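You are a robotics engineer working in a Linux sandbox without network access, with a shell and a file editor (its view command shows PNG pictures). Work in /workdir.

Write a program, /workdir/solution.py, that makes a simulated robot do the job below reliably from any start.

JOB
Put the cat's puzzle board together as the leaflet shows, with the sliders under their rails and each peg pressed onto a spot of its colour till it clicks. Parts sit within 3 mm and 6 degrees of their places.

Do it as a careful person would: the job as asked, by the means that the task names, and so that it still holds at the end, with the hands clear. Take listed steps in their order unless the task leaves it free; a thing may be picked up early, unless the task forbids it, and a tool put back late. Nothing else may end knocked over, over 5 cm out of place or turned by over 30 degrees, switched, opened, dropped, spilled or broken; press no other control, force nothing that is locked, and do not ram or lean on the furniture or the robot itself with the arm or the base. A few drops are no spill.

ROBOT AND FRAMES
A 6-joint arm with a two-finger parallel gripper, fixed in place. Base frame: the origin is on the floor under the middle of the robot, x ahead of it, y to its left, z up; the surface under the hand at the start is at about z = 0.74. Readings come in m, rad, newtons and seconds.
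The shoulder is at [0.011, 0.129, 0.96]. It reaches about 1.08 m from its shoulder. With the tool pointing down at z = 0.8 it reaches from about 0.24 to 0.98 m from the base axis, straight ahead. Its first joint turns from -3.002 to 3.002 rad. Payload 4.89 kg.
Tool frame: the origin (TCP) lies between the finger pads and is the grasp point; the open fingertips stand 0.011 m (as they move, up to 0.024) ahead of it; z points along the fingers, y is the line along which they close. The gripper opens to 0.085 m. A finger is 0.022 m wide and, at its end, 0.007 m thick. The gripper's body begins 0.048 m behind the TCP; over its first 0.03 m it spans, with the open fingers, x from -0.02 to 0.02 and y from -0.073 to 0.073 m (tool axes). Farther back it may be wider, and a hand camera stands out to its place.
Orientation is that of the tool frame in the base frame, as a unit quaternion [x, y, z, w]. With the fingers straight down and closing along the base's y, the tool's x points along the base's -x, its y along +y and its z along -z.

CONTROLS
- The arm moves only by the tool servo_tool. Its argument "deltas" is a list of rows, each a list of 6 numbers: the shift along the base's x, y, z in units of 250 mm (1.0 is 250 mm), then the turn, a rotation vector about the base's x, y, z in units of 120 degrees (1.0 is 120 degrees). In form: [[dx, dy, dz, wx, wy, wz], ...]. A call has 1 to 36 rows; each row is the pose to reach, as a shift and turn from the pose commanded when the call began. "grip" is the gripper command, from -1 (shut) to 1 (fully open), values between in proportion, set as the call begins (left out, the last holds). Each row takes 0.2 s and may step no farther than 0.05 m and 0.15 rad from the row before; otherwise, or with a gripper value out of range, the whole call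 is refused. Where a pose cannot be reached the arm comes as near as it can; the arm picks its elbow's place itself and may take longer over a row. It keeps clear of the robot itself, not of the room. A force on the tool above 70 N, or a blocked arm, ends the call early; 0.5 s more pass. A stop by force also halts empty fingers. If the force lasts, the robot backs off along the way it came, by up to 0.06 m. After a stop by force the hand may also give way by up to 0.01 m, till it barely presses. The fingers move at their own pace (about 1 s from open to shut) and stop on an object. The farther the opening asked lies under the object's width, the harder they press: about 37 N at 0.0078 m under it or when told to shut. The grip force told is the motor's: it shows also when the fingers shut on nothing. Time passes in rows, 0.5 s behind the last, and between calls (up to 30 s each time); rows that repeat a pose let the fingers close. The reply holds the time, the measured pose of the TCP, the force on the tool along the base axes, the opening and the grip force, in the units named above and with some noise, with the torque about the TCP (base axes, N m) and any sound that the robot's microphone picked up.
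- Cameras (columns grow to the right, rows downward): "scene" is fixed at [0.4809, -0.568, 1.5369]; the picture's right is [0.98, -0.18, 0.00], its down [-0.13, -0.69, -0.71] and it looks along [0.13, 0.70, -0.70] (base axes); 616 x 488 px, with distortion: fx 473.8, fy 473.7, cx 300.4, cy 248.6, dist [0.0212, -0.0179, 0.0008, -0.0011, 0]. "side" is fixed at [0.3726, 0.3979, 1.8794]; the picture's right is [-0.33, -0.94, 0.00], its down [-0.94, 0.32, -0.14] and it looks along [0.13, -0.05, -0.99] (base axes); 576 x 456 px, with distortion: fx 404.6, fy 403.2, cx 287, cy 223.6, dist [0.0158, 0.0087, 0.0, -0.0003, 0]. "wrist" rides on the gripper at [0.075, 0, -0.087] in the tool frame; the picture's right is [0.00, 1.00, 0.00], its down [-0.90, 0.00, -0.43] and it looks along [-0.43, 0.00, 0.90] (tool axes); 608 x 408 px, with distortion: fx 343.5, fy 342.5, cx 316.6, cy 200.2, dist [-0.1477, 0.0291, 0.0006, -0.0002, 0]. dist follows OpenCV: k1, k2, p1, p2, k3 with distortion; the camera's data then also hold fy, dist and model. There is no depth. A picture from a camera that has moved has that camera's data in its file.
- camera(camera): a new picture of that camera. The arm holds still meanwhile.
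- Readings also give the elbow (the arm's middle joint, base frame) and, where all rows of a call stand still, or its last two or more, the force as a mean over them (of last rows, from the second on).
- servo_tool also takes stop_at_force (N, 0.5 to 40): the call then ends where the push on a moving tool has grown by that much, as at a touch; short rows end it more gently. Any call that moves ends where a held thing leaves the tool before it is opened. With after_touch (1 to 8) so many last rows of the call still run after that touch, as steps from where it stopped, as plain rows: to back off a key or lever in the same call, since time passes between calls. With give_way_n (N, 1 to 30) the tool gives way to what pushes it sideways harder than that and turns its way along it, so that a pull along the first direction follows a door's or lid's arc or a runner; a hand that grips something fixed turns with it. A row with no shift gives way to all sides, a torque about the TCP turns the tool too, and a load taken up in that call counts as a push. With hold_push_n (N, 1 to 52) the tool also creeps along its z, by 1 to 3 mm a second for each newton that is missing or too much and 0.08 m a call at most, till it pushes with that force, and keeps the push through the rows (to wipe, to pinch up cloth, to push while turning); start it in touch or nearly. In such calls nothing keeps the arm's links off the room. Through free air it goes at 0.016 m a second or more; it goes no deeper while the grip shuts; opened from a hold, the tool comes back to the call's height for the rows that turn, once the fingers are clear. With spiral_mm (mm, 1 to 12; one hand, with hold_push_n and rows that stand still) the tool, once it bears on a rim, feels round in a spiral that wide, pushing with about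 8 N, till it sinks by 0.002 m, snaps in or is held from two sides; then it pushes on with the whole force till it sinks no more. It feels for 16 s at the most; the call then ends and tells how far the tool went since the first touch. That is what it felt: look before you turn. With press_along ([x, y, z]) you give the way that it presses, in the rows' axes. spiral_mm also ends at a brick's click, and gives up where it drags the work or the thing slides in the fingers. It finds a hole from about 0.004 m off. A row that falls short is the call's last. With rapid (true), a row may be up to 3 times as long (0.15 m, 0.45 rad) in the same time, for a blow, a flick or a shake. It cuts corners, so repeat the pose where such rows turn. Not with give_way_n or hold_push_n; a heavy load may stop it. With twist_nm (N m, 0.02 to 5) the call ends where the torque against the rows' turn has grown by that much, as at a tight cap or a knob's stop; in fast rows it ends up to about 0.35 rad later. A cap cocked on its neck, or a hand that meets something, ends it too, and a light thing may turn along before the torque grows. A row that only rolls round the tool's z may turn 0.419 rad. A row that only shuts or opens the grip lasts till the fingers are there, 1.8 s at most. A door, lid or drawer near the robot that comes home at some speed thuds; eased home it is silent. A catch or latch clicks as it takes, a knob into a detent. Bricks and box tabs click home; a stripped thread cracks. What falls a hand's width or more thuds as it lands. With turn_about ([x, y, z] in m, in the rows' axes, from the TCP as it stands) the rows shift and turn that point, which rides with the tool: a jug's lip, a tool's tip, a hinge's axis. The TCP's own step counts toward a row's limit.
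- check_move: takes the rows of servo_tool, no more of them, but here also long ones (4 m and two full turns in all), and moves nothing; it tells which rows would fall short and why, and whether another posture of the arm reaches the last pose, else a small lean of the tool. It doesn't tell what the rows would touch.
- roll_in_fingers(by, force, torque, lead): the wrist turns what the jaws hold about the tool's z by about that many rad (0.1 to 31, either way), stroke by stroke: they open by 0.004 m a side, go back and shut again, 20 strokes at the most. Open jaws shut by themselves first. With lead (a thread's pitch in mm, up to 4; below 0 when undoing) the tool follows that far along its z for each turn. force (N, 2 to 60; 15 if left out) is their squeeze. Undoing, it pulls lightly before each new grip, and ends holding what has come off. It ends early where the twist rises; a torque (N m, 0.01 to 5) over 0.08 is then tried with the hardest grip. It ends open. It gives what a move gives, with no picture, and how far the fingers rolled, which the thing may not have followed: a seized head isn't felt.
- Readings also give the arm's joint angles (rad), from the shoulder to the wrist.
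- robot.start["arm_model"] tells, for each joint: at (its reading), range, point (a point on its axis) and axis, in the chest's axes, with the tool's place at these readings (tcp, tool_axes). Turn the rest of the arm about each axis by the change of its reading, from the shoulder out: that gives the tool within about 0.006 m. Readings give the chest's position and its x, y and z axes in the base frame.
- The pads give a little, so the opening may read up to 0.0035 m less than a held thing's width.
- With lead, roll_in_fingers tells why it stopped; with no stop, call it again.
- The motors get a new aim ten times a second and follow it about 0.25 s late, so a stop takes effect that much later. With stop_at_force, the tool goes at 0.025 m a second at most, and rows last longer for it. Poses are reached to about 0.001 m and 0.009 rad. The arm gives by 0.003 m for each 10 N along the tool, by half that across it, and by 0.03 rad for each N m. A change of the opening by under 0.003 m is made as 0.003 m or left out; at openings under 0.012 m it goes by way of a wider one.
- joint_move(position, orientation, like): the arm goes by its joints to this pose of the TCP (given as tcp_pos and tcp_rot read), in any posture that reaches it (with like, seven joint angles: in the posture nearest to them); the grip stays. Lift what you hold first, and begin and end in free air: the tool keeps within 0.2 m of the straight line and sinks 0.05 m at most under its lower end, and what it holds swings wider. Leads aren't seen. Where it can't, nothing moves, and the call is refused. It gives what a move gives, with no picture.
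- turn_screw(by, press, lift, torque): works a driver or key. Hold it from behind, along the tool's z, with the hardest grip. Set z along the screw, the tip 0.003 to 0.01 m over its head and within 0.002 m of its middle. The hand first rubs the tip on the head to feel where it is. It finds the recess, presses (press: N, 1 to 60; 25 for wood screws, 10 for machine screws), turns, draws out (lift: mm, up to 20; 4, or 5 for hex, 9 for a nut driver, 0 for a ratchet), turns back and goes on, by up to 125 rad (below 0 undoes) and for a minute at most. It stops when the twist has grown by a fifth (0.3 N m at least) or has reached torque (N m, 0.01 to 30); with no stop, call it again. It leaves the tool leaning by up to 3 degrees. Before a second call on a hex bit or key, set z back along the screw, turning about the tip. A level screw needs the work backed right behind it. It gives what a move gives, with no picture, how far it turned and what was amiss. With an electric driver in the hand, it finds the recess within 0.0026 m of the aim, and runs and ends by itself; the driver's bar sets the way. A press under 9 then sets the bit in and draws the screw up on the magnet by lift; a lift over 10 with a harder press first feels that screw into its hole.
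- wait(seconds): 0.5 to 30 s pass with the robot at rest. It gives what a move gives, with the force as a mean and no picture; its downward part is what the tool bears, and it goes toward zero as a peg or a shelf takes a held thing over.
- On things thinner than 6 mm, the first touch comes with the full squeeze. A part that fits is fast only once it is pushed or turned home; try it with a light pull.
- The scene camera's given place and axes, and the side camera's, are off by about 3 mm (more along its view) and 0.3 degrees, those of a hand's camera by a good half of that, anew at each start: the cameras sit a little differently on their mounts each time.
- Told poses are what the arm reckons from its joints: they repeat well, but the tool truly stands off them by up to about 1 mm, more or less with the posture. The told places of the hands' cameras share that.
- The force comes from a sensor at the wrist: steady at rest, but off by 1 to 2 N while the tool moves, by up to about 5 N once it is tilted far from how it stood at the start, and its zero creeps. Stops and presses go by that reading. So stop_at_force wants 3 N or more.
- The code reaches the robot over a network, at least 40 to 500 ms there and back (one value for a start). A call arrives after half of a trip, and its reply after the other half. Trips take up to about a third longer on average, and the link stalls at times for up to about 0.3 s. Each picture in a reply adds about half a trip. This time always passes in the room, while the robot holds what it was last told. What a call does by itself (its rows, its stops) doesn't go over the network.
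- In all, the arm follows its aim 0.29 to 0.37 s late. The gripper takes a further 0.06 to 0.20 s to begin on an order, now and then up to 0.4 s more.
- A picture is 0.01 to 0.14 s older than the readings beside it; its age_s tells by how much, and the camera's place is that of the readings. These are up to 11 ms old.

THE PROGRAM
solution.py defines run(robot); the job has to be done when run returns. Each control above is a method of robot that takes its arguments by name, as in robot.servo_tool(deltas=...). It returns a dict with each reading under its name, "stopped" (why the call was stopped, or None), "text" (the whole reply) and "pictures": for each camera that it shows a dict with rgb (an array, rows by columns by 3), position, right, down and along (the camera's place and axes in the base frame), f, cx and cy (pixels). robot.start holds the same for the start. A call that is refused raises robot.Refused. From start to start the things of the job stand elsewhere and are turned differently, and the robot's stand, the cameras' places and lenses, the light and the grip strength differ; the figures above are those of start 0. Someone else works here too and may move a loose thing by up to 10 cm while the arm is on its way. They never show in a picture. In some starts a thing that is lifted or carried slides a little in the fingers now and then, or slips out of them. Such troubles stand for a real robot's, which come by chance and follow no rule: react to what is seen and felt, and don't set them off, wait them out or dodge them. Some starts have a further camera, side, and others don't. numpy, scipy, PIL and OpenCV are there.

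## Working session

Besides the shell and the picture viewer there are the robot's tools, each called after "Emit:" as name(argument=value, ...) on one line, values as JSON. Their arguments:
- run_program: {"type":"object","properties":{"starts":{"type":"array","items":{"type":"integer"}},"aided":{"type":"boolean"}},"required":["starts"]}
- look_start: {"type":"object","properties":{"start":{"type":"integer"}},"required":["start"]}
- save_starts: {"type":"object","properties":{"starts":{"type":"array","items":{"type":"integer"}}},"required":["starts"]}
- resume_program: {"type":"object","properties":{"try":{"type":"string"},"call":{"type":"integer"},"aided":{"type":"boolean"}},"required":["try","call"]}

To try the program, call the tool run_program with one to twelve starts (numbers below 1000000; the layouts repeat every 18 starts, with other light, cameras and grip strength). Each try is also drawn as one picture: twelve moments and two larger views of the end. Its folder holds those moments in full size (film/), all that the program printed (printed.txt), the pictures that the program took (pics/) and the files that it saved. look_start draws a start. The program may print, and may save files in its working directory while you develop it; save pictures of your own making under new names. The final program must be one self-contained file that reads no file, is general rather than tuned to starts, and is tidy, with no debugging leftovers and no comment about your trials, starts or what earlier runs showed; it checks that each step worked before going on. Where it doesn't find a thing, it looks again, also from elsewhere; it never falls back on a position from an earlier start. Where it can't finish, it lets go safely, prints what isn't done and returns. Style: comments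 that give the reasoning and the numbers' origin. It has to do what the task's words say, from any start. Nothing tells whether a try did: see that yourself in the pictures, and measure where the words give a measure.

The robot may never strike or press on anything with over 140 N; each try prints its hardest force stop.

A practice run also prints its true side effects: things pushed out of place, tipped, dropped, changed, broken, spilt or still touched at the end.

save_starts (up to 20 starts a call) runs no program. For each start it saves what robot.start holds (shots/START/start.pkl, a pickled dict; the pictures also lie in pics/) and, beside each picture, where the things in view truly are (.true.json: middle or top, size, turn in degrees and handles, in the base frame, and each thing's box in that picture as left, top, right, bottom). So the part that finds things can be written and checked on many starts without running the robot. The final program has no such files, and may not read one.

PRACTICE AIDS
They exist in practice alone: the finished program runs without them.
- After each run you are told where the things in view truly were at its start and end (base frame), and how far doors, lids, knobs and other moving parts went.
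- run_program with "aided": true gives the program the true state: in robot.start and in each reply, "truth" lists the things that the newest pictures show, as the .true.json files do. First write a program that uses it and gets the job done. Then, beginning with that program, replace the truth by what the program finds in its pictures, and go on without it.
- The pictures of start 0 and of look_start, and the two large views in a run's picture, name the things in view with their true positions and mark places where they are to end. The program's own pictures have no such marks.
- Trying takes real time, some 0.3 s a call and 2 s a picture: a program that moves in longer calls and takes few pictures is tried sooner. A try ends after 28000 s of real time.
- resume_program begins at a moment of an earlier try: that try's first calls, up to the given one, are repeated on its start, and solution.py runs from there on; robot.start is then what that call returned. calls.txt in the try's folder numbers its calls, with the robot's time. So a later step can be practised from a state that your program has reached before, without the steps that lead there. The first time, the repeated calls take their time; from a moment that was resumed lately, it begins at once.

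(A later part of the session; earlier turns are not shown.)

```bash
cd /workdir/dev; cat src/a_geometry.py src/b_shapes.py
```

```text
"""Puts the cat's puzzle board together, in the order of its leaflet.

Every part is known as a solid shape of one colour. The hand camera surveys the table, and the shapes
are fitted to the outlines in its pictures. For each place on the board a planner then picks a part
and a grip, and sets the part down in between where it has to be turned upright. Parts go in by feel,
and each is looked at afterwards. Whatever goes wrong raises Trouble, upon which the robot looks again
and plans anew from what it sees.

Lengths are in m and angles in rad, unless noted; a pose is a 4 x 4 matrix, in the base frame as a rule.
"""

from collections import Counter, namedtuple
from copy import copy
from functools import lru_cache
from itertools import product

import cv2
import numpy as np
from scipy.ndimage import distance_transform_edt, label, maximum_filter1d
from scipy.optimize import least_squares
from scipy.spatial import ConvexHull
from scipy.spatial.transform import Rotation

MM = 0.001
DEG = np.pi / 180
EX, EY, EZ = np.eye(3)
TABLE = 0.74  # height of the table top, given with the task


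class Trouble(Exception):
    """A step did not work out; the caller looks again and decides anew."""


# ---------------------------------------------------------------- poses

def unit(v):
    v = np.asarray(v, float)
    return v / np.maximum(np.linalg.norm(v, axis=-1, keepdims=True), 1e-12)


def turn(vector):
    return Rotation.from_rotvec(vector).as_matrix()


def pose(place=(0, 0, 0), axes=np.eye(3)):
    T = np.eye(4)
    T[:3, :3], T[:3, 3] = axes, place
    return T


def inverse(T):
    return pose(-T[:3, :3].T @ T[:3, 3], T[:3, :3].T)


def apply(T, points):
    """Points through one pose, or through each of a stack of poses."""
    if np.ndim(points) == 1:
        return T[..., :3, :3] @ points + T[..., :3, 3]
    return points @ np.swapaxes(T[..., :3, :3], -1, -2) + T[..., None, :3, 3]


def shifted(T, by):
    T = T.copy()
    T[..., :3, 3] += by
    return T


def turned(T, vector, about):
    R = turn(vector)
    return pose(about - R @ about, R) @ T


def turn_between(A, B):
    """Rotation vector, in base axes, that takes pose A's axes to pose B's."""
    return Rotation.from_matrix(B[:3, :3] @ A[:3, :3].T).as_rotvec()


def swing_to(a, b):
    """Rotation vector of the shortest turn from direction a to direction b."""
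    axis = np.cross(a, b)
    if np.linalg.norm(axis) < 1e-9:
        axis = np.cross(a, EX if abs(a[0]) < 0.9 else EY)
    return unit(axis) * np.arccos(np.clip(a @ b, -1, 1))


def blend(A, B, share):
    return pose(A[:3, 3] + share * (B[:3, 3] - A[:3, 3]), turn(share * turn_between(A, B)) @ A[:3, :3])


def heading(angle):
    return np.array([np.cos(angle), np.sin(angle), 0.0])


# ---------------------------------------------------------------- colours
# Colours are told apart by log(red / green) and log(blue / green), counted from the table's own
# green, which takes out the camera's colour cast. Each runs from a pale to a deep end; the ends
# were read off hand-camera pictures. Neutral ones are split by brightness afterwards.

(UNSEEN, BENCH, WOOD, BROWN, WHITE, GREY, BLACK, CLAY,
 RED, YELLOW, BLUE, TEAL, ORANGE, GREEN, PURPLE) = range(15)
HUES = {
    BENCH: ((0.04, 0.03), (-0.20, 0.0)), WHITE: ((0.17, 0.12), (0.26, 0.24)),
    WOOD: ((0.26, 0.0), (0.48, -0.33)), BROWN: ((0.40, 0.10), (0.70, -0.24)),
    CLAY: ((0.88, -0.27), (1.05, -0.40)), RED: ((1.05, 0.14), (2.0, 0.05)),
    YELLOW: ((0.28, -0.75), (0.45, -2.5)), ORANGE: ((0.58, -0.70), (0.90, -0.95)),
    BLUE: ((-0.18, 0.50), (-0.70, 1.05)), TEAL: ((-0.75, 0.11), (-1.5, 0.13)),
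    GREEN: ((-0.28, -0.25), (-0.90, -0.85)), PURPLE: ((0.52, 0.56), (1.0, 1.3))}
# In strong light the camera flattens whatever is bright, so these colours draw in towards white. The board
# tells how far: its red ratio is 0.30 or more in plain light (a glare of 0), and 0.19 at a glare of 1.
GLARING_HUES = {
    WHITE: ((0.14, 0.08), (0.22, 0.22)), WOOD: ((0.19, 0.01), (0.31, -0.20)),
    BROWN: ((0.40, 0.0), (0.62, -0.30)), RED: ((0.80, 0.09), (2.0, 0.05)),
    YELLOW: ((0.17, -0.27), (0.27, -2.5)), ORANGE: ((0.32, -0.38), (0.60, -1.0))}
PLAIN_WOOD, GLARING_WOOD = 0.30, 0.19
REDNESS = np.array([1, 0.45])  # this sum of the two ratios stays the same as wood goes from light into shade
HUE_SPAN, HUE_STEP = 2.5, 0.01


@lru_cache(None)
def hue_chart(glare):
    """The nearest colour for each cell of a grid over the two log ratios."""
    steps = np.arange(-HUE_SPAN, HUE_SPAN, HUE_STEP) + HUE_STEP / 2
    grid = np.stack(np.meshgrid(steps, steps, indexing="ij"), -1)
    distances = []
    for colour, ends in HUES.items():
        pale, deep = (1 - glare) * np.array(ends) + glare * np.array(GLARING_HUES.get(colour, ends))
        share = np.clip((grid - pale) @ (deep - pale) / np.sum((deep - pale) ** 2), 0, 1)
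        distances.append(np.linalg.norm(grid - pale - share[..., None] * (deep - pale), axis=-1))
    return np.array(list(HUES), np.uint8)[np.argmin(distances, 0)]


# ---------------------------------------------------------------- shapes
# All sizes are in mm and were measured in close-ups by the hand camera. A shape is a union of
# convex pieces, each given by its corners; a part's origin is the middle of its foot, z is up.

def lathe(*profile, sides=32):
    """Round piece from (radius, height) pairs."""
    a = np.arange(sides) * 2 * np.pi / sides
    return np.vstack([np.c_[r * np.cos(a), r * np.sin(a), np.full(sides, z)] for r, z in profile]) * MM


def block(xs, ys, zs):
    return np.array([(x, y, z) for x in xs for y in ys for z in zs], float) * MM


def slab(xs, outline):
    """Piece that has the same (y, z) outline at both x."""
    return np.array([(x, y, z) for x in xs for y, z in outline], float) * MM


def skin(pieces, gap):
    """Points on the faces of convex pieces, about `gap` apart."""
    points = []
    for piece in pieces:
        for a, b, c in piece[ConvexHull(piece).simplices]:
            n = int(max(np.linalg.norm(b - a), np.linalg.norm(c - a), np.linalg.norm(c - b)) / gap * 1.5) + 1
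            i, j = np.triu_indices(n + 1)
            points.append(a + np.outer(i / n, b - a) + np.outer((n - j) / n, c - a))
    points = np.vstack(points)
    return points[np.unique(np.round(points / gap), axis=0, return_index=True)[1]]


def walls(pieces):
    """Per piece the planes (normal, offset) of its faces."""
    planes = [ConvexHull(piece).equations for piece in pieces]
    return [p[np.unique(np.round(p, 4), axis=0, return_index=True)[1]] for p in planes]


def distance_to(planes, points):
    """Distance of each point from a shape, below 0 inside; it errs on the short side at corners."""
    return np.min([(points @ p[:, :3].T + p[:, 3]).max(-1) for p in planes], 0)


class Kind:
    """What is known of one sort of part.

    rests: turns (axis, degrees) from upright to each way it can lie on a flat top, upright first.
    holds: where the jaws can take it, as a height on its axis and the line along which they close.
    flips: turns about its middle that leave it looking the same; round parts also spin about z.
    squat: whether it falls back on its foot when let go at a slant of 40 degrees.
    """

    def __init__(self, name, colours, pieces, rests, holds, flips=(), spins=False, squat=False):
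        self.name, self.colours, self.pieces, self.holds = name, colours, pieces, holds
        self.spins, self.squat = spins, squat
        self.corners = np.vstack(pieces)
        self.height = self.corners[:, 2].max()
        self.middle = EZ * self.height / 2
        # It may slide down in the jaws by about a pad's width (22 mm) before it falls out. An upright
        # goes on hanging by its horns, 40 mm above its lower hold.
        self.slide = max(24 * MM, self.height - 45 * MM)
        self.hover = self.slide + 6 * MM  # the last look before it goes down is from this high
        self.radius = np.linalg.norm(self.corners - self.middle, axis=1).max()
        self.skin = skin(pieces, 2 * MM)
        self.planes = walls(pieces)
        self.rests = [turn(axis * angle * DEG) for axis, angle in [(EZ, 0), *rests]]
        self.alike = np.array([turned(pose(axes=turn(EZ * spin * DEG)), flip, self.middle)
                               for flip in [np.zeros(3), *flips] for spin in range(0, 360 if spins else 1, 15)])
        # Probes lie a little inside the skin, so that they show the part's colour from any side.
        # Those of the crown lie on what faces up, where the board's colour isn't reflected.
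        spread, top = (points[np.linspace(0, len(points) - 1, 48).astype(int)] for points in
                       (self.skin, self.skin[distance_to(self.planes, self.skin + EZ * 3 * MM) > 1.5 * MM]))
        self.probes = spread + 2 * MM * unit(self.skin.mean(0) - spread)
        self.crown = top + 2 * MM * unit(top.mean(0) - top)
        self.own = np.isin(np.arange(PURPLE + 1), colours)

    def headings(self, axes, degrees):
        """These axes, turned about the vertical in steps, as far as that makes a difference."""
        if self.spins and abs(axes[2, 2]) > 0.99:
            return [axes]
        return [turn(EZ * angle * DEG) @ axes for angle in range(0, 360, degrees)]

    def is_flat(self, T):
        """Whether this pose is one in which it lies on a flat top, as against leaning on something."""
        return np.max((T @ self.alike)[:, 2, :3] @ np.array(self.rests)[:, 2].T) > np.cos(1.5 * DEG)

    def lying(self, axes, spot):
        """Pose with these axes, the middle over the spot and the lowest corner level with it."""
        T = pose(spot - axes @ self.middle, axes)
        T[2, 3] = spot[2] - (self.corners @ axes[2]).min()
        return T


def slider(colour_name, colour):
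    plate = np.vstack([block((-25, 25), (-16, 16), (0, 5.5)), block((-21, 21), (-20, 20), (0, 5.5))])
    holds = [(19, heading(angle * DEG)) for angle in range(0, 180, 15)] + [(3, EX), (3, EY)]
    return Kind(colour_name + " slider", [colour], [plate, lathe((9.6, 5), (9.6, 22.5), (7.5, 25.6))],
                [(EX, 120), (EY, 129), (EX, 180)], holds, flips=[EZ * np.pi], squat=True)


def peg(name, colour, height, lean, holds):
    shape = lathe((11, 0), (11, 12), (8, height - 5), (6.1, height - 2), (3, height), sides=24)
    # Where a lying peg is hard to get at, the jaws may also close on it askew, or on its two ends.
    lying = turn(EY * lean * DEG)
    askew = [(11, heading(angle * DEG) @ lying) for angle in (55, 70, 110, 125)]
    ends = [(height / 2, heading(angle * DEG) @ lying) for angle in range(-30, 31, 15)]
    return Kind(name, [colour], [shape], [(EY, lean), (EX, 180)], [(z, EY) for z in holds] + askew + ends, spins=True)


def drum(colour_name, colour):
    pieces = [lathe((19.2, -32.9), (22, -31.3), (22, 31.3), (19.2, 32.9), sides=6),
              lathe((3.3, -39.4), (3.3, 39.4), sides=8)]
    flips = [(Rotation.from_rotvec(EX * k * 60 * DEG) * Rotation.from_rotvec(EZ * j * np.pi)).as_rotvec()
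             for k in range(6) for j in range(2)]
    return Kind(colour_name + " drum", [colour], [p[:, [2, 0, 1]] + EZ * 19.05 * MM for p in pieces], [],
                [(19, EY), (19, EX)], flips[1:])


HORN = np.array([(4.7, 70), (4.7, 79), (8.2, 85), (15, 85), (21.8, 75.5), (21.8, 70)])
SLIDERS = [slider("red", RED), slider("yellow", YELLOW), slider("blue", BLUE)]
PIN = Kind("stop pin", [BLACK, GREY], [lathe((8.2, 0), (9, 1.2), (9, 40.8), (7.8, 42))], [(EY, 90)],
           [(36, EY), (28, EY), (21, EY)], flips=[EX * np.pi], spins=True)
PEGS = [peg("teal peg", TEAL, 34, 100, (11.5, 14)), peg("orange peg", ORANGE, 58, 94, (14, 22))]
UPRIGHT = Kind("upright", [BROWN], [block((-6.9, 6.9), (-21.8, 21.8), (0, 70)), slab((-6.9, 6.9), HORN),
                                    slab((-6.9, 6.9), HORN * (-1, 1))], [(EY, 90), (EX, 90)],
               list(product((62, 45), (EX, EY))), flips=[EZ * np.pi])
DRUMS = [drum("purple", PURPLE), drum("green", GREEN)]
CUP = Kind("cup", [WHITE, GREY], [lathe((22, 0), (23, 1.5), (23, 36))], [(EY, 90), (EX, 180)],
           [(28, EY), (18, EY), (8, EY)], spins=True)
COVER = Kind("cover", [BROWN], [lathe((19, 0), (19, 6)), lathe((25, 6), (25, 9.6)),
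                                lathe((9.6, 9), (9.6, 26.7), (7.3, 29.8))], [(EY, 130), (EX, 180)],
             [(22, EY), (8, EY)], spins=True, squat=True)
KINDS = [*SLIDERS, PIN, *PEGS, UPRIGHT, *DRUMS, CUP, COVER]

# The board's origin is the middle of its underside; x runs towards the cup wells and y towards
# the slots for the uprights.
BOARD_TOP = 24
HOLE_DEPTH = 17  # of the slots, the wells and the pin's hole
TRACK_Y, MOUTH_X, PIN_X = -64, 60, 48
STUDS = [(-135 + 37 * i, 2) for i in range(6)]  # orange spots at even i, teal ones at odd i
STUD_HEIGHT = 9
SLOTS = [(-128 + 82 * i, 64) for i in range(3)]
WELLS = [(118, 62), (118, -2)]
RAILS = [block((-156, MOUTH_X), ys, (BOARD_TOP, 35)) for ys in ((-94, -79), (-49, -34))]
BOARD = [block((-160, 160), (-100, 100), (0, BOARD_TOP)), *RAILS, block((-156, -144), (-79, -49), (BOARD_TOP, 32)),
         *[block((x - 3, x + 3), (y - 3, y + 3), (BOARD_TOP, BOARD_TOP + STUD_HEIGHT)) for x, y in STUDS]]
BOARD_SKIN, BOARD_PLANES = skin(BOARD, 2.5 * MM), walls(BOARD)
RINGS = [*[(well, 23.6) for well in WELLS], ((PIN_X, TRACK_Y), 9.2), *[(stud, 8.75) for stud in STUDS]]  # holes, spots
DISCS = [lathe((radius, BOARD_TOP)) + np.r_[centre, 0] * MM for centre, radius in RINGS]
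MOUTHS = DISCS[:3] + [block((x - 7, x + 7), (y - 22, y + 22), (BOARD_TOP,)) for x, y in SLOTS]
HOLE_PLANES = walls([np.vstack([mouth + EZ * z * MM for z in (-HOLE_DEPTH, HOLE_DEPTH)]) for mouth in MOUTHS])
BOARD_SKIN[distance_to(HOLE_PLANES[:len(WELLS)], BOARD_SKIN) < -MM, 2] -= HOLE_DEPTH * MM  # a finger may dip in a well
# What on the board has the colour of a part.
MARKS = {BROWN: BOARD[1:4], BLACK: BOARD[1:] + MOUTHS, ORANGE: DISCS[3::2], TEAL: DISCS[4::2]}


class Place:
    """Where a part belongs. `way` is the shift (mm) from there back to where it enters its hole or track."""

    def __init__(self, kind, x, y, z, way):
        self.kind, self.pose, self.way = kind, pose(np.array([x, y, BOARD_TOP + z]) * MM), np.array(way) * MM


# The leaflet's steps 2 to 11, in their order. Its view from above has the sliders side by side in
# the middle of their track, and the purple drum nearer to the cups.
PLACES = [*[Place(kind, -103.2 + 50.5 * i, TRACK_Y, 0, (193 - 50.5 * i, 0, 0)) for i, kind in enumerate(SLIDERS)],
          Place(PIN, PIN_X, TRACK_Y, -HOLE_DEPTH, (0, 0, HOLE_DEPTH)),
          *[Place(PEGS[1 - i % 2], *STUDS[i], 0, (0, 0, STUD_HEIGHT)) for i in (1, 3, 5, 0, 2, 4)],
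          *[Place(UPRIGHT, *slot, -HOLE_DEPTH, (0, 0, HOLE_DEPTH)) for slot in SLOTS],
          *[Place(kind, SLOTS[1 - i][0] + 41, SLOTS[0][1], 37, (0, 0, 35)) for i, kind in enumerate(DRUMS)],
          *[Place(CUP, *well, -HOLE_DEPTH, (0, 0, HOLE_DEPTH)) for well in WELLS],
          *[Place(COVER, *well, 13, (0, 0, 6)) for well in WELLS]]


def board_edges():
    """Points on the edges in the board's top face, and the ways from the pale wood across them."""
    points, ways = [], []

    def line(a, b, way):
        for p in np.linspace(a, b, int(np.linalg.norm(np.subtract(a, b)) / 4) + 2):
            points.append(p)
            ways.append(way)

    line((-156, 100.1), (156, 100.1), (0, 1))
    line((66, -100.1), (156, -100.1), (0, -1))
    line((160.1, -96), (160.1, 96), (1, 0))
    line((-160.1, -26), (-160.1, 96), (-1, 0))
    for x, y in SLOTS:
        for s in (-1, 1):
            line((x - 4.5, y + 22.2 * s), (x + 4.5, y + 22.2 * s), (0, -s))
            line((x + 7.1 * s, y - 19), (x + 7.1 * s, y + 19), (-s, 0))
    for centre, radius in RINGS:
        for a in np.linspace(0, 2 * np.pi, int(radius * 1.7), endpoint=False):
            points.append(centre + radius * heading(a)[:2])
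            ways.append(-heading(a)[:2])
    return np.c_[points, np.full(len(points), BOARD_TOP)] * MM, np.c_[ways, np.zeros(len(ways))]


BOARD_EDGES, BOARD_EDGE_WAYS = board_edges()
BOARD_RIM = np.any(np.abs(BOARD_EDGES[:, :2]) > np.array([160, 100]) * MM, 1)

# The leaflet is an A3 card that leans back by 30 degrees on a stand; its origin is the middle of
# its lower edge, and x points to its back.
LEAFLET = [np.vstack([block((0, 185), (-210, 210), (0,)), block((149, 160), (-210, 210), (257,))])]
LEAFLET_FACE = [slab((-210, 210), [(0, 1.5), (149, 258)])[:, [1, 0, 2]]]
PAPER = (WHITE, GREY, WOOD)  # in warm light it has the tint of pale wood
LEAFLET_SKIN, LEAFLET_PLANES = skin(LEAFLET, 5 * MM), walls(LEAFLET)


# ---------------------------------------------------------------- the hand

OPEN = 0.085
LENS = np.array([0.075, 0, -0.0868])  # the hand camera in the tool frame, given with the task
LENS_AXES = Rotation.from_matrix(np.array([[0, 1, 0], [-0.9025, 0, -0.4308], [-0.4308, 0, 0.9025]]).T).as_matrix()


def tip_lead(opening):
    """How far the fingertips stand ahead of the TCP: they swing on links 57.5 mm long, which
    gives the task's 11 mm when open and 24 mm when shut."""
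    return np.sqrt(0.0575 ** 2 - (opening / 2 - 0.0057) ** 2) - 0.033


@lru_cache(None)
def hand_shape(opening_mm):
    """Convex pieces of the hand in the tool frame (fingers first), and their planes."""
    h, tip = opening_mm / 2, tip_lead(opening_mm * MM) / MM
    finger = [block((-11, 11), (h, h + 7.5), (tip - 38, tip)),
              slab((-13, 13), [(h + 2, tip - 8), (h + 10.5, tip - 8), (h + 30, tip - 47), (h + 30, tip - 57),
                               (h + 2, tip - 52)]),
              slab((-19.5, 19.5), [(h + 3, tip - 39), (h + 13, tip - 41), (20, -82), (7, -76)]),
              slab((-12, 12), [(h + 31, tip - 46), (h + 20, tip - 50), (25, -85), (68, -93), (67, -60)])]
    body = [block((-30, 30), (-38, 38), (-90, -64)), lathe((42, -300), (42, -84), sides=8),
            block((-15, 15), (-15, 15), (-28, 2)) @ LENS_AXES.T + LENS,
            np.vstack([block((72, 84), (-6, 6), (-112, -100)), block((35,), (-6, 6), (-140, -125))]),
            block((-60, -35), (-22, 22), (-132, -88))]
    pieces = [p * (1, side, 1) for p in finger for side in (1, -1)] + body
    return pieces, walls(pieces)


def hand(opening):
    return hand_shape(int(round(np.clip(opening, 0, OPEN) / MM)))
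```

```bash
cd /workdir/dev; cat src/e_arm.py src/f_plan.py
```

```text
# ---------------------------------------------------------------- the arm

class Linkage:
    """The arm's kinematics, from its model in robot.start. Joints 2 to 4 are parallel, so there is
    a closed form; the posture is the one that the arm starts in, with the elbow up."""

    def __init__(self, start):
        model, real = start["arm_model"], [0, 1, 3, 4, 5, 6]  # the third of the seven readings never moves
        chest = np.array(start["chest position"], float)
        self.at, self.limits = np.array(model["at"])[real], np.array(model["range"])[real]
        self.points, self.axes = np.array(model["point"])[real] + chest, unit(np.array(model["axis"])[real])
        self.home = pose(model["tcp"] + chest, Rotation.from_matrix(np.array(model["tool_axes"]).T).as_matrix())
        links = np.diff(self.points, axis=0)
        self.upper, self.fore = np.linalg.norm(np.cross(links[1:3], self.axes[1]), axis=1)
        self.aside, self.wrist = links[:4].sum(0) @ self.axes[1], -links[4] @ self.axes[4]
        self.hand = (self.home[:3, 3] - self.points[4]) @ self.axes[5]
        self.zero = 0
        self.zero = self.at - self.solve(self.home)[0]

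    def solve(self, T):
        """For tool poses: the joint angles, the reach to spare (below 0: too far), and points along
        the middle of the forearm and the wrist."""
        def dot(a, b):
            return np.sum(a * b, -1)

        x, y, z = (T[..., :3, k] for k in range(3))
        last = T[..., :3, 3] - z * self.hand - self.points[0]
        away = np.maximum(np.hypot(last[..., 0], last[..., 1]), self.aside)
        q1 = np.arctan2(last[..., 1], last[..., 0]) - np.arcsin(self.aside / away)
        out = np.stack([np.cos(q1), np.sin(q1), 0 * q1], -1)
        side = np.cross(EZ, out)
        fifth = unit(np.cross(side, z))
        first = last + fifth * self.wrist
        r, h = dot(first, out), first[..., 2]
        cosine = (r * r + h * h - self.upper ** 2 - self.fore ** 2) / (2 * self.upper * self.fore)
        q3 = np.arccos(np.clip(cosine, -1, 1))
        q2 = np.arctan2(r, h) - np.arctan2(self.fore * np.sin(q3), self.upper + self.fore * np.cos(q3))
        q4 = q2 + q3 + np.arctan2(-fifth[..., 2], -dot(fifth, out))
        angles = np.stack([q1, q2, q3, q4, np.arccos(dot(z, side)), np.arctan2(-dot(y, fifth), dot(x, fifth))], -1)
        elbow = self.upper * (out * np.sin(q2)[..., None] + EZ * np.cos(q2)[..., None])
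        bend = first - side * self.aside
        # Each of the wrist's housings stands out some 4 cm behind its joint.
        tubes = [(elbow, bend, 14), (bend - side * 0.04, first, 7), (first + fifth * 0.04, last, 6)]
        links = np.concatenate([np.linspace(a, b, n, axis=-2) for a, b, n in tubes], -2)
        return angles + self.zero, self.upper + self.fore - np.hypot(r, h), links + self.points[0]

    def tool(self, angles):
        T = self.home
        for axis, point, change in list(zip(self.axes, self.points, angles - self.at))[::-1]:
            T = turned(T, axis * change, point)
        return T


LINK_RADIUS = 48 * MM  # the wrist's housings, with a few mm to spare
GIVE = 0.4 * MM  # under a push the robot's aim lies deeper than the tool, by about this much a newton


class Arm:
    """Moves the tool to poses in the base frame and keeps the latest readings.

    pose is where the tool is. aim is the pose that the robot was last told, from which rows count;
    friction in the joints leaves the two up to a millimetre apart. load is the upward force on the
    tool, counted from the last reading in free air, since the sensor's zero creeps.
    """

    def __init__(self, robot):
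        self.robot, self.linkage = robot, Linkage(robot.start)
        self.clicked, self.tare = False, 0
        self.take(robot.start, self.linkage.home, True)

    def take(self, reading, asked, stopped):
        self.opening, self.load = reading["opening"], reading["ft_force"][2] - self.tare
        self.clicked |= any(sound in str(reading.get("heard")) for sound in ("snap", "click"))
        read = pose(reading["tcp_pos"], Rotation.from_quat(reading["tcp_rot"]).as_matrix())
        # The reading of the tool's turn is noisy, so the turn asked for stands unless they clearly differ.
        self.pose = pose(read[:3, 3], asked[:3, :3]) if np.linalg.norm(turn_between(asked, read)) < 0.02 else read
        arrived = not stopped and np.linalg.norm(read[:3, 3] - asked[:3, 3]) < 2 * MM
        self.aim = blend(asked, self.pose, 0.3) if arrived else self.pose

    def follow(self, poses, step=0.045, pause=0, opening=None, **options):
        """Goes through the poses in rows of `step` and 0.14 rad at most, just under the robot's limits.
        Returns why it stopped early, or None."""
        rows = [self.aim]
        for T in poses:
            start = rows[-1]
            length, angle = np.linalg.norm(T[:3, 3] - start[:3, 3]), np.linalg.norm(turn_between(start, T))
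            count = int(max(length / step, angle / 0.14))
            rows += [blend(start, T, (k + 1) / (count + 1)) for k in range(count + 1)]
        rows += rows[-1:] * pause
        if opening is not None:
            options["grip"] = float(np.clip(2 * opening / OPEN - 1, -1, 1))
        while len(rows) > 1:
            # A row's turn is a rotation vector from the call's first pose, which holds up to half a turn.
            start, batch = rows[0], rows[1:23]
            deltas = [np.r_[(T[:3, 3] - start[:3, 3]) / 0.25, turn_between(start, T) / (120 * DEG)].tolist()
                      for T in batch]
            try:
                reading = self.robot.servo_tool(deltas=deltas, **options)
            except self.robot.Refused as why:
                raise Trouble(why) from why
            self.take(reading, batch[-1], reading["stopped"])
            if reading["stopped"]:
                return reading["stopped"]
            rows = rows[len(batch):]
        return None

    def move(self, T, **options):
        """Straight to a pose through free air. After a push the robot's aim lies deeper than the tool
        got, so the first tries may fall short."""
        for _ in range(4):
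            stopped = self.follow([T], **options)
            if stopped:
                raise Trouble(stopped)
            if np.linalg.norm(self.pose[:3, 3] - T[:3, 3]) < 3 * MM:
                return
        raise Trouble("the arm doesn't get to its pose")

    def rise(self, height):
        self.move(self.reachable(shifted(self.aim, EZ * height)), step=0.02)

    def feel(self, *poses, force):
        """Slowly through the poses; tells whether something was touched on the way. The sensor is up to 2 N
        off while the tool moves, so 4 to 7 N is as light a touch as can be trusted."""
        stopped = self.follow(poses, step=5 * MM, stop_at_force=force)
        if stopped and "force" not in stopped:
            raise Trouble(stopped)
        return bool(stopped)

    def push(self, force, **options):
        """Presses straight down for two seconds, or as long as the options take."""
        return self.follow([self.aim], pause=9, hold_push_n=force, press_along=[0, 0, -1], **options)

    def ease(self, rise=0):
        """Takes a push off, and rises that much further."""
        if rise or self.load > 4:
            self.follow([shifted(self.aim, EZ * (rise + GIVE * max(self.load, 0)))])

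    def is_caught(self):
        """Whether what the jaws hold is down in a hole: raised off its seat, it can't go sideways.
        The loose board, at about 1 kg, stands the 4 N that tell."""
        self.ease(2.5 * MM)
        start = self.aim
        caught = self.feel(shifted(start, start[:3, 1] * 5 * MM), force=4)
        self.follow([start])
        return caught

    def is_fast(self):
        """Whether what the jaws hold is fixed to the board; if not, it ends up lifted by 20 mm.

        A part that only rubs in its hole comes free within some 5 mm, while the board's weight (5 N at
        the least, at its end) stays on the tool. No part weighs over 1 N.
        """
        self.ease()
        start = self.aim
        clear = self.reachable(shifted(start, EZ * 20 * MM))
        if self.load > -3.5 and not self.feel(clear, force=4) and self.load > -3.5:
            return False
        self.follow([shifted(self.aim, EZ * 9 * MM)], step=3 * MM, pause=2)
        fast = self.load < -3.5
        self.move(start if fast else clear, step=5 * MM)
        return fast

    def set_jaws(self, opening):
        self.follow([self.aim], opening=opening)

    def reachable(self, T):
        """The pose, drawn in towards the base as far as it has to be."""
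        for _ in range(3):
            lack = np.maximum(2 * MM - self.linkage.solve(T)[1], 0)
            T = shifted(T, -unit((T[..., :3, 3] - self.linkage.points[0]) * (1, 1, 0)) * lack[..., None])
        return T

    def lifted(self, T, relief, cloud, gap):
        """Poses raised till the cloud (in the tool frame) and the links pass `gap` above everything."""
        room = np.minimum(relief.headroom(apply(T, cloud), Relief.ROOMY),
                          relief.headroom(self.linkage.solve(T)[2], Relief.WIDE) - LINK_RADIUS + gap)
        return self.reachable(shifted(T, np.maximum(gap - room, 0)[..., None] * EZ))

    def travel(self, goal, relief, cloud, gap=18 * MM, floor=0, step=0.048, **options):
        """Up, across and down to the goal, with the cloud's lowest point at least `floor` over the table.

        The tool goes straight, which keeps it over the table, and turns as the joints would, which
        keeps them off their limits.
        """
        ends = self.linkage.solve(np.array([self.aim, goal]))[0]
        length, angle = np.linalg.norm(goal[:3, 3] - self.aim[:3, 3]), np.abs(ends[1] - ends[0]).max()
        count = int(max(length / 0.04, angle / 0.13)) + 1  # of rows, each checked at four points
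        way = np.array([self.linkage.tool(angles) for angles in np.linspace(*ends, 4 * count + 1)])
        way[:, :3, 3] = np.linspace(self.aim[:3, 3], goal[:3, 3], len(way))
        way[0], way[-1] = self.aim, goal
        way = self.reachable(way)
        lift = np.maximum(self.lifted(way, relief, cloud, gap)[:, 2, 3] - way[:, 2, 3],
                          TABLE + floor - apply(way, cloud)[..., 2].min(1))
        # The arm lags and cuts corners, so it rises a row early; and it doesn't dip between two obstacles.
        lift = maximum_filter1d(lift, 13)
        lift = np.minimum(np.maximum.accumulate(lift), np.maximum.accumulate(lift[::-1])[::-1])
        way = self.reachable(shifted(way, lift[:, None] * EZ))[::4]
        if lift[0] > 2 * MM:
            self.move(way[0], step=0.03)
        stopped = self.follow(way[1:], step=step, **options)
        if stopped:
            raise Trouble(stopped)
        if np.linalg.norm(self.pose[:3, 3] - goal[:3, 3]) > 2 * MM:
            self.move(goal, step=0.03, pause=options.get("pause", 0))
        self.tare, self.load = self.tare + self.load, 0


# ---------------------------------------------------------------- grips and routes

PLAY, LEAST_PLAY = 10 * MM, 4 * MM  # the jaws come over a part this much wider than it is
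STEEPEST = 51 * DEG  # with the tool leaning further, the hand or the wrist comes down to the table
BACK = 70 * MM  # from this far back along the tool the camera has the grip's spot in the middle of its picture


@lru_cache(None)
def hand_clouds(opening_mm):
    """Points on the fingers, close together, and on the rest of the hand, further apart."""
    pieces, _ = hand_shape(opening_mm)
    return skin(pieces[:4], 4 * MM), skin(pieces[4:], 12 * MM)


def hand_cloud(*openings):
    return np.vstack([cloud for opening in openings for cloud in hand_clouds(int(round(min(opening, OPEN) / MM)))])


def on_ends(closing):
    """Whether jaws that close along this line, in a peg's frame, do so within 45 degrees of its axis."""
    return abs(closing[2]) > np.cos(45 * DEG)


def bites(kind):
    """For all ways to hold a part: the pose of the fingertips in its frame, and how far they are past its axis."""
    for height, closing in kind.holds:
        askew, spot = abs(closing[2]) > 0.01, EZ * height * MM
        down = -kind.rests[1][2] if askew else -EZ
        pitches = range(-50, 60, 10) if askew else range(0, 190 if kind.spins else 360, 10)
        if on_ends(closing):
            along = (kind.skin - spot) @ closing
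            spot = spot + closing * (along.max() + along.min()) / 2
        for pitch, depth in product(pitches, np.array((5, 8, 11) if on_ends(closing) else (-2, 2, 6, 10)) * MM):
            z = turn(closing * pitch * DEG) @ down
            x, tips = np.cross(closing, z), spot + z * depth
            if on_ends(closing) and pitch:
                # A leaning pad only gets low enough for a peg's dome with one corner, kept 2 mm over the table.
                low = tips @ down + 11 * MM * abs(x @ down) + 2 * MM - (kind.corners @ down).max()
                tips = tips - x * max(low, 0) / (x @ down)
            yield pose(tips, np.c_[x, closing, z]), height * MM, depth


def under_pads(points, grow):
    """Those of the points, given from the fingertips in the tool's axes, that lie between the pads."""
    return points[(abs(points[:, 0]) < 11 * MM + grow) & (points[:, 2] < grow) & (points[:, 2] > -38 * MM - grow)]


@lru_cache(None)
def grips(kind):
    """The sound ways to hold a part: the tool's poses in the part's frame, the widths and the costs."""
    found = []
    for tips, height, depth in bites(kind):
        closing, points = tips[:3, 1], apply(inverse(tips), kind.skin)
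        askew = abs(closing[2]) > 0.01
        # The same feature has to be between the pads if they land 1.5 mm off.
        least, width, most = (2 * np.abs(under_pads(points, grow * MM)[:, 1]).max(initial=0) for grow in (-1.5, 0, 1.5))
        if most - least > (0.5 * MM if depth < 0 else np.inf if askew else 3 * MM):
            continue
        # A pad's edge on the slope of a peg would shoot it away, so both its ends should be 3 mm inside the pads.
        core = under_pads(points, -3 * MM)[:, 1]
        overhang = on_ends(closing) * (np.ptp(points[:, 1]) - core.max(initial=0) + core.min(initial=0))
        if overhang > 2.5 * MM:
            continue
        width, under = round(width / MM) * MM, under_pads(points, 0)
        points[:, 2] += tip_lead(width)
        if not 0 < width < OPEN - 5 * MM or distance_to(hand(width + 3 * MM)[1][2:], points[::5]).min() < MM:
            continue
        touching = under[np.abs(under[:, 1]) > width / 2 - 1.2 * MM][:, [0, 2]]
        span = np.linalg.norm(np.ptp(touching, axis=0))
        # A long line of contact keeps the part from swinging, and so does a hold near its middle.
        cost = 0.6 * max(0, 1 - span / (20 * MM)) + (0.1 * MM / depth if depth > 0 else 0.6)
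        cost += 3 * abs(height - kind.middle[2])
        # Held askew across its body, it may turn in the jaws, the more so the nearer to the fingertips it is.
        cost += askew * (1 + abs(closing[2] * closing[1]) * (1 if on_ends(closing) else 4 - depth / (5 * MM)))
        cost += overhang / (2 * MM)
        tool = shifted(tips, -tips[:3, 2] * tip_lead(width))
        found += [(tool @ pose(axes=turn(EZ * roll)), width, cost) for roll in (0, np.pi)]
    return tuple(np.array(column) for column in zip(*found))


def makeshift_grips(part):
    """As grips(), for a part that has lodged where those don't fit: any level pinch that should hold as it lies.
    Rubber pads hold on faces that slope by up to some 30 degrees."""
    found = []
    for angle, pitch in product(range(0, 180, 15), (0, -20, 20, -40, 40)):
        closing = heading(angle * DEG)
        z = turn(closing * pitch * DEG) @ -EZ
        frame = pose(part.middle, np.c_[np.cross(closing, z), closing, z])
        body = apply(inverse(frame) @ part.pose, part.kind.skin)
        for along, depth in product(np.arange(-30, 31, 6) * MM, np.arange(-18, 13) * MM):
            points = body - (along, 0, depth)
            core, under, wide = (under_pads(points, grow * MM) for grow in (-2, 0, 2))
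            if len(core) < 20 or points[:, 2].min() < -36 * MM:  # nothing may reach behind the pads
                continue
            low, high = under[:, 1].min(), under[:, 1].max()
            slope = max(wide[:, 1].max() - core[:, 1].max(), core[:, 1].min() - wide[:, 1].min()) / (4 * MM)
            left, right = (under[abs(under[:, 1] - side) < 0.7 * MM, ::2] for side in (low, high))
            skew = np.linalg.norm(left[:, None] - right, axis=2).min() / (high - low + MM)
            # The fingers come straight down, past all that is above them.
            above = np.vstack([under_pads(points - frame[2, :3] * drop * MM, 0) for drop in range(0, 40, 8)])
            passed = np.abs(above[:, 1] - (low + high) / 2).max()
            width = round((high - low) / MM) * MM
            if max(slope, skew) < 0.6 and passed < width / 2 + MM and 8 * MM < width < OPEN - 5 * MM:
                tool = inverse(part.pose) @ frame @ pose((along, (low + high) / 2, depth - tip_lead(width)))
                cost = 2 * (slope + skew) + abs(np.mean(np.r_[left, right][:, 0]) + along) / (30 * MM)
                found += [(tool @ pose(axes=turn(EZ * roll)), width, cost) for roll in (0, np.pi)]
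    return tuple(np.array(column) for column in zip(*found))


Move = namedtuple("Move", "cost grip width play start end last")  # start and end are the part's poses
REGRIP = 2.0  # the cost of setting a part down on the way, against that of an awkward grip


class Planner:
    """Finds a chain of grips and rests on the table that gets a part to its place.

    The costs only rank the choices: a comfortable grip costs about 0.5, one that leans far or has little
    room 1 to 2, and whatever would collide or is out of reach is infinite.
    """

    def __init__(self, linkage, world, part, play=PLAY, without=()):
        """without: parts to leave out of account."""
        self.linkage, self.world, self.kind, self.part, self.play = linkage, world, part.kind, part, play
        self.relief = Relief(world, without=[part, *without])
        self.grips, self.widths, self.own_costs = grips(part.kind)

    def move(self, cost, k, start, end, last):
        return Move(cost, self.grips[k], self.widths[k], self.play, start, end, last) if np.isfinite(cost) else None

    def tool_costs(self, tools, widths, slant):
        """How awkward each tool pose is, with the jaws round a thing that wide; infinite if it can't be done.
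        `slant` is how far (rad) the line between the jaws may be from level."""
        costs = np.full(len(tools), np.inf)
        level = np.flatnonzero((-tools[:, 2, 2] > np.cos(STEEPEST)) & (abs(tools[:, 2, 1]) < slant))
        angles, spare, links = self.linkage.solve(tools[level])
        limits = self.linkage.limits
        fine = (spare > 3 * MM) & np.all((angles > limits[:, 0] + 0.12) & (angles < limits[:, 1] - 0.12), 1)
        fine &= self.relief.headroom(links, Relief.WIDE) > LINK_RADIUS
        costs[level[fine]] = (0.6 * np.arccos(np.minimum(-tools[level, 2, 2], 1)) ** 2 + 4 * abs(tools[level, 2, 1]) +
                              0.04 * abs(angles[:, 5]) + 0.5 * np.maximum(1 - spare / 0.03, 0) ** 2)[fine]
        for T in self.world.failed:  # within 3 cm and 26 degrees, a try might well fail the same way again
            costs += (np.linalg.norm(tools[:, :3, 3] - T[:3, 3], axis=1) < 0.03) & (
                np.sum(tools[:, :3, :3] * T[:3, :3], (1, 2)) > 2.8)
        for width in np.unique(widths):
            shut, wide = (hand_clouds(int(round(min(w, OPEN) / MM))) for w in (width, width + self.play))
            fingers = np.vstack([shut[0], wide[0]])
            rows = np.flatnonzero(np.isfinite(costs) & (widths == width))
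            room = self.relief.headroom(apply(tools[rows], fingers), Relief.TIGHT)
            # The fingers feel their way down, so at a pinch they may graze the table.
            costs[rows] += np.select([room < 0, room < 1.2 * MM], [np.inf, 1.5])
            for cloud, gap, penalty in (wide[1], 4 * MM, np.inf), (fingers, 1.2 * MM, 0.4):
                rows = rows[np.isfinite(costs[rows])]
                costs[rows[self.relief.headroom(apply(tools[rows], cloud), Relief.ROOMY) < gap]] += penalty
        return costs

    def options(self, T, usable=True, shifts=(np.zeros(3),), slant=0.06):
        """Per grip the least cost of holding the part at pose T, or at one that looks the same, and that pose.
        The cost is the worst over the shifts that the part goes through there."""
        alike = T @ self.kind.alike
        tools = (alike[:, None] @ self.grips)
        usable = np.broadcast_to(usable, tools.shape[:2])
        costs = np.full(usable.shape, np.inf)
        widths = np.broadcast_to(self.widths, usable.shape)[usable]
        costs[usable] = np.max([self.tool_costs(shifted(tools[usable], by), widths, slant) for by in shifts], 0)
        return costs.min(0), alike[costs.argmin(0)]

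    def free_spots(self, towards):
        """Spots with room all round, well within reach and away from the table's edge (a peg that falls
        over rolls in an arc some 15 cm across), best first."""
        free = self.world.table & (self.relief.maps[Relief.TIGHT][2::4, 2::4] == 0)
        room, inland = (distance_transform_edt(mask) * CELL for mask in (free, self.world.table))
        detour = sum(np.linalg.norm(FLOOR - point, axis=2) for point in (self.part.middle, towards))
        score = np.minimum(room, 0.09) - 0.05 * detour - 0.3 * np.maximum(FROM_BASE - 0.78, 0)
        score += 0.2 * np.minimum(inland, 0.18)
        score[(room < self.kind.radius + 15 * MM) | (FROM_BASE > 0.92)] = -np.inf
        for _ in range(4):
            if np.isfinite(score.max()):
                spot = FLOOR.reshape(-1, 3)[score.argmax()]
                yield spot
                score[np.linalg.norm(FLOOR - spot, axis=2) < 0.1] = -np.inf

    def move_to_table(self, here, froms, towards, there=None):
        """The best move to a free spot, or None. `here` and `there` are the grips' costs where the
        part is now and, if it is to go on, at its place."""
        kind = self.kind
        slanted = [turn(EY * 40 * DEG), turn(EX * 40 * DEG)][:kind.squat * (2 - kind.spins)]
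        all_axes = [axes for rest in kind.rests for axes in kind.headings(rest, 45)]
        steady, upright = len(all_axes), len(kind.headings(kind.rests[0], 45))
        all_axes += [axes for rest in slanted for axes in kind.headings(rest, 45)]
        for spot in self.free_spots(towards):
            costs, poses = map(np.array, zip(*[self.options(kind.lying(axes, spot)) for axes in all_axes]))
            onward = 0.3 * (np.arange(len(costs)) >= upright)  # the cost from each rest to the end
            if there is not None:
                holding = there
                for _ in range(4):
                    onward = REGRIP + (costs + self.own_costs + holding).min(1)
                    onward[steady:] = onward[:upright].min() + 1
                    holding = np.minimum(there, (costs + onward[:, None]).min(0))
            total = here + costs + onward[:, None]
            rest, k = np.unravel_index(total.argmin(), total.shape)
            if np.isfinite(total[rest, k]):
                return self.move(total[rest, k], k, froms[k], poses[rest, k], False)
        return None

    def move_aside(self, grip, width):
        """A move to a free spot by this one grip, or None. If the grip suits none of the ways in which
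        the part can lie, it is set down at its present tilt and left to settle."""
        self.grips, self.widths, self.own_costs = grip[None], np.array([width]), 0
        T, middle = self.part.pose, self.part.middle
        move = self.move_to_table(0, [T], middle)
        for spot, axes in product(self.free_spots(middle), self.kind.headings(T[:3, :3], 45)):
            end = self.kind.lying(axes, spot)
            move = move or self.move(self.tool_costs(end @ self.grips, self.widths, 0.5)[0], 0, T, end, False)
        return move

    def makeshift_move(self):
        """A move that gets a lodged part out by the best pinch that there is room for, or None."""
        choice = makeshift_grips(self.part)
        if not choice:
            return None
        tools, widths, costs = choice
        costs = costs + self.tool_costs(self.part.pose @ tools, widths, 0.06)
        return self.move_aside(tools[costs.argmin()], widths[costs.argmin()]) if np.isfinite(costs.min()) else None

    def clearing_move(self):
        """A move that gets the part out of the way, or None."""
        here, froms = self.options(self.part.pose, slant=0.5)
        return self.move_to_table(here + self.own_costs, froms, self.part.middle) if np.isfinite(here).any() else None

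    def first_move(self, place):
        """The first move of the cheapest route to a place, or None."""
        goal, way = self.world.board @ place.pose, self.world.board[:3, :3] @ place.way
        shifts = (0 * way, way, way + EZ * self.kind.hover)
        if self.world.in_track(self.part):
            shifts = (0 * way, self.part.pose[:3, 3] - goal[:3, 3])
        # Parts go in from straight above; the tool may lean a little to reach the far side.
        there, tos = self.options(goal, -self.grips[:, 2, 2] > np.cos(21 * DEG), shifts)
        there = there + 3 * (1 + self.grips[:, 2, 2]) ** 0.5
        if self.world.in_track(self.part):
            k = np.argmin(there + self.own_costs)
            start = min(self.part.pose @ self.kind.alike, key=lambda T: np.linalg.norm(turn_between(T, tos[k])))
            return self.move(there[k], k, start, tos[k], True)
        here, froms = self.options(self.part.pose, slant=0.5)
        here = here + self.own_costs
        k = np.argmin(here + there)
        # The tilt of a leaning part is known too roughly to put it in; it had better be set down flat first.
        cost = here[k] + there[k] + (0 if self.kind.is_flat(self.part.pose) else 4 * REGRIP)
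        moves = [self.move(cost, k, froms[k], tos[k], True)]
        if cost > REGRIP and np.isfinite(here).any():
            moves.append(self.move_to_table(here, froms, goal[:3, 3], there))
        return min(filter(None, moves), key=lambda move: move.cost, default=None)
```

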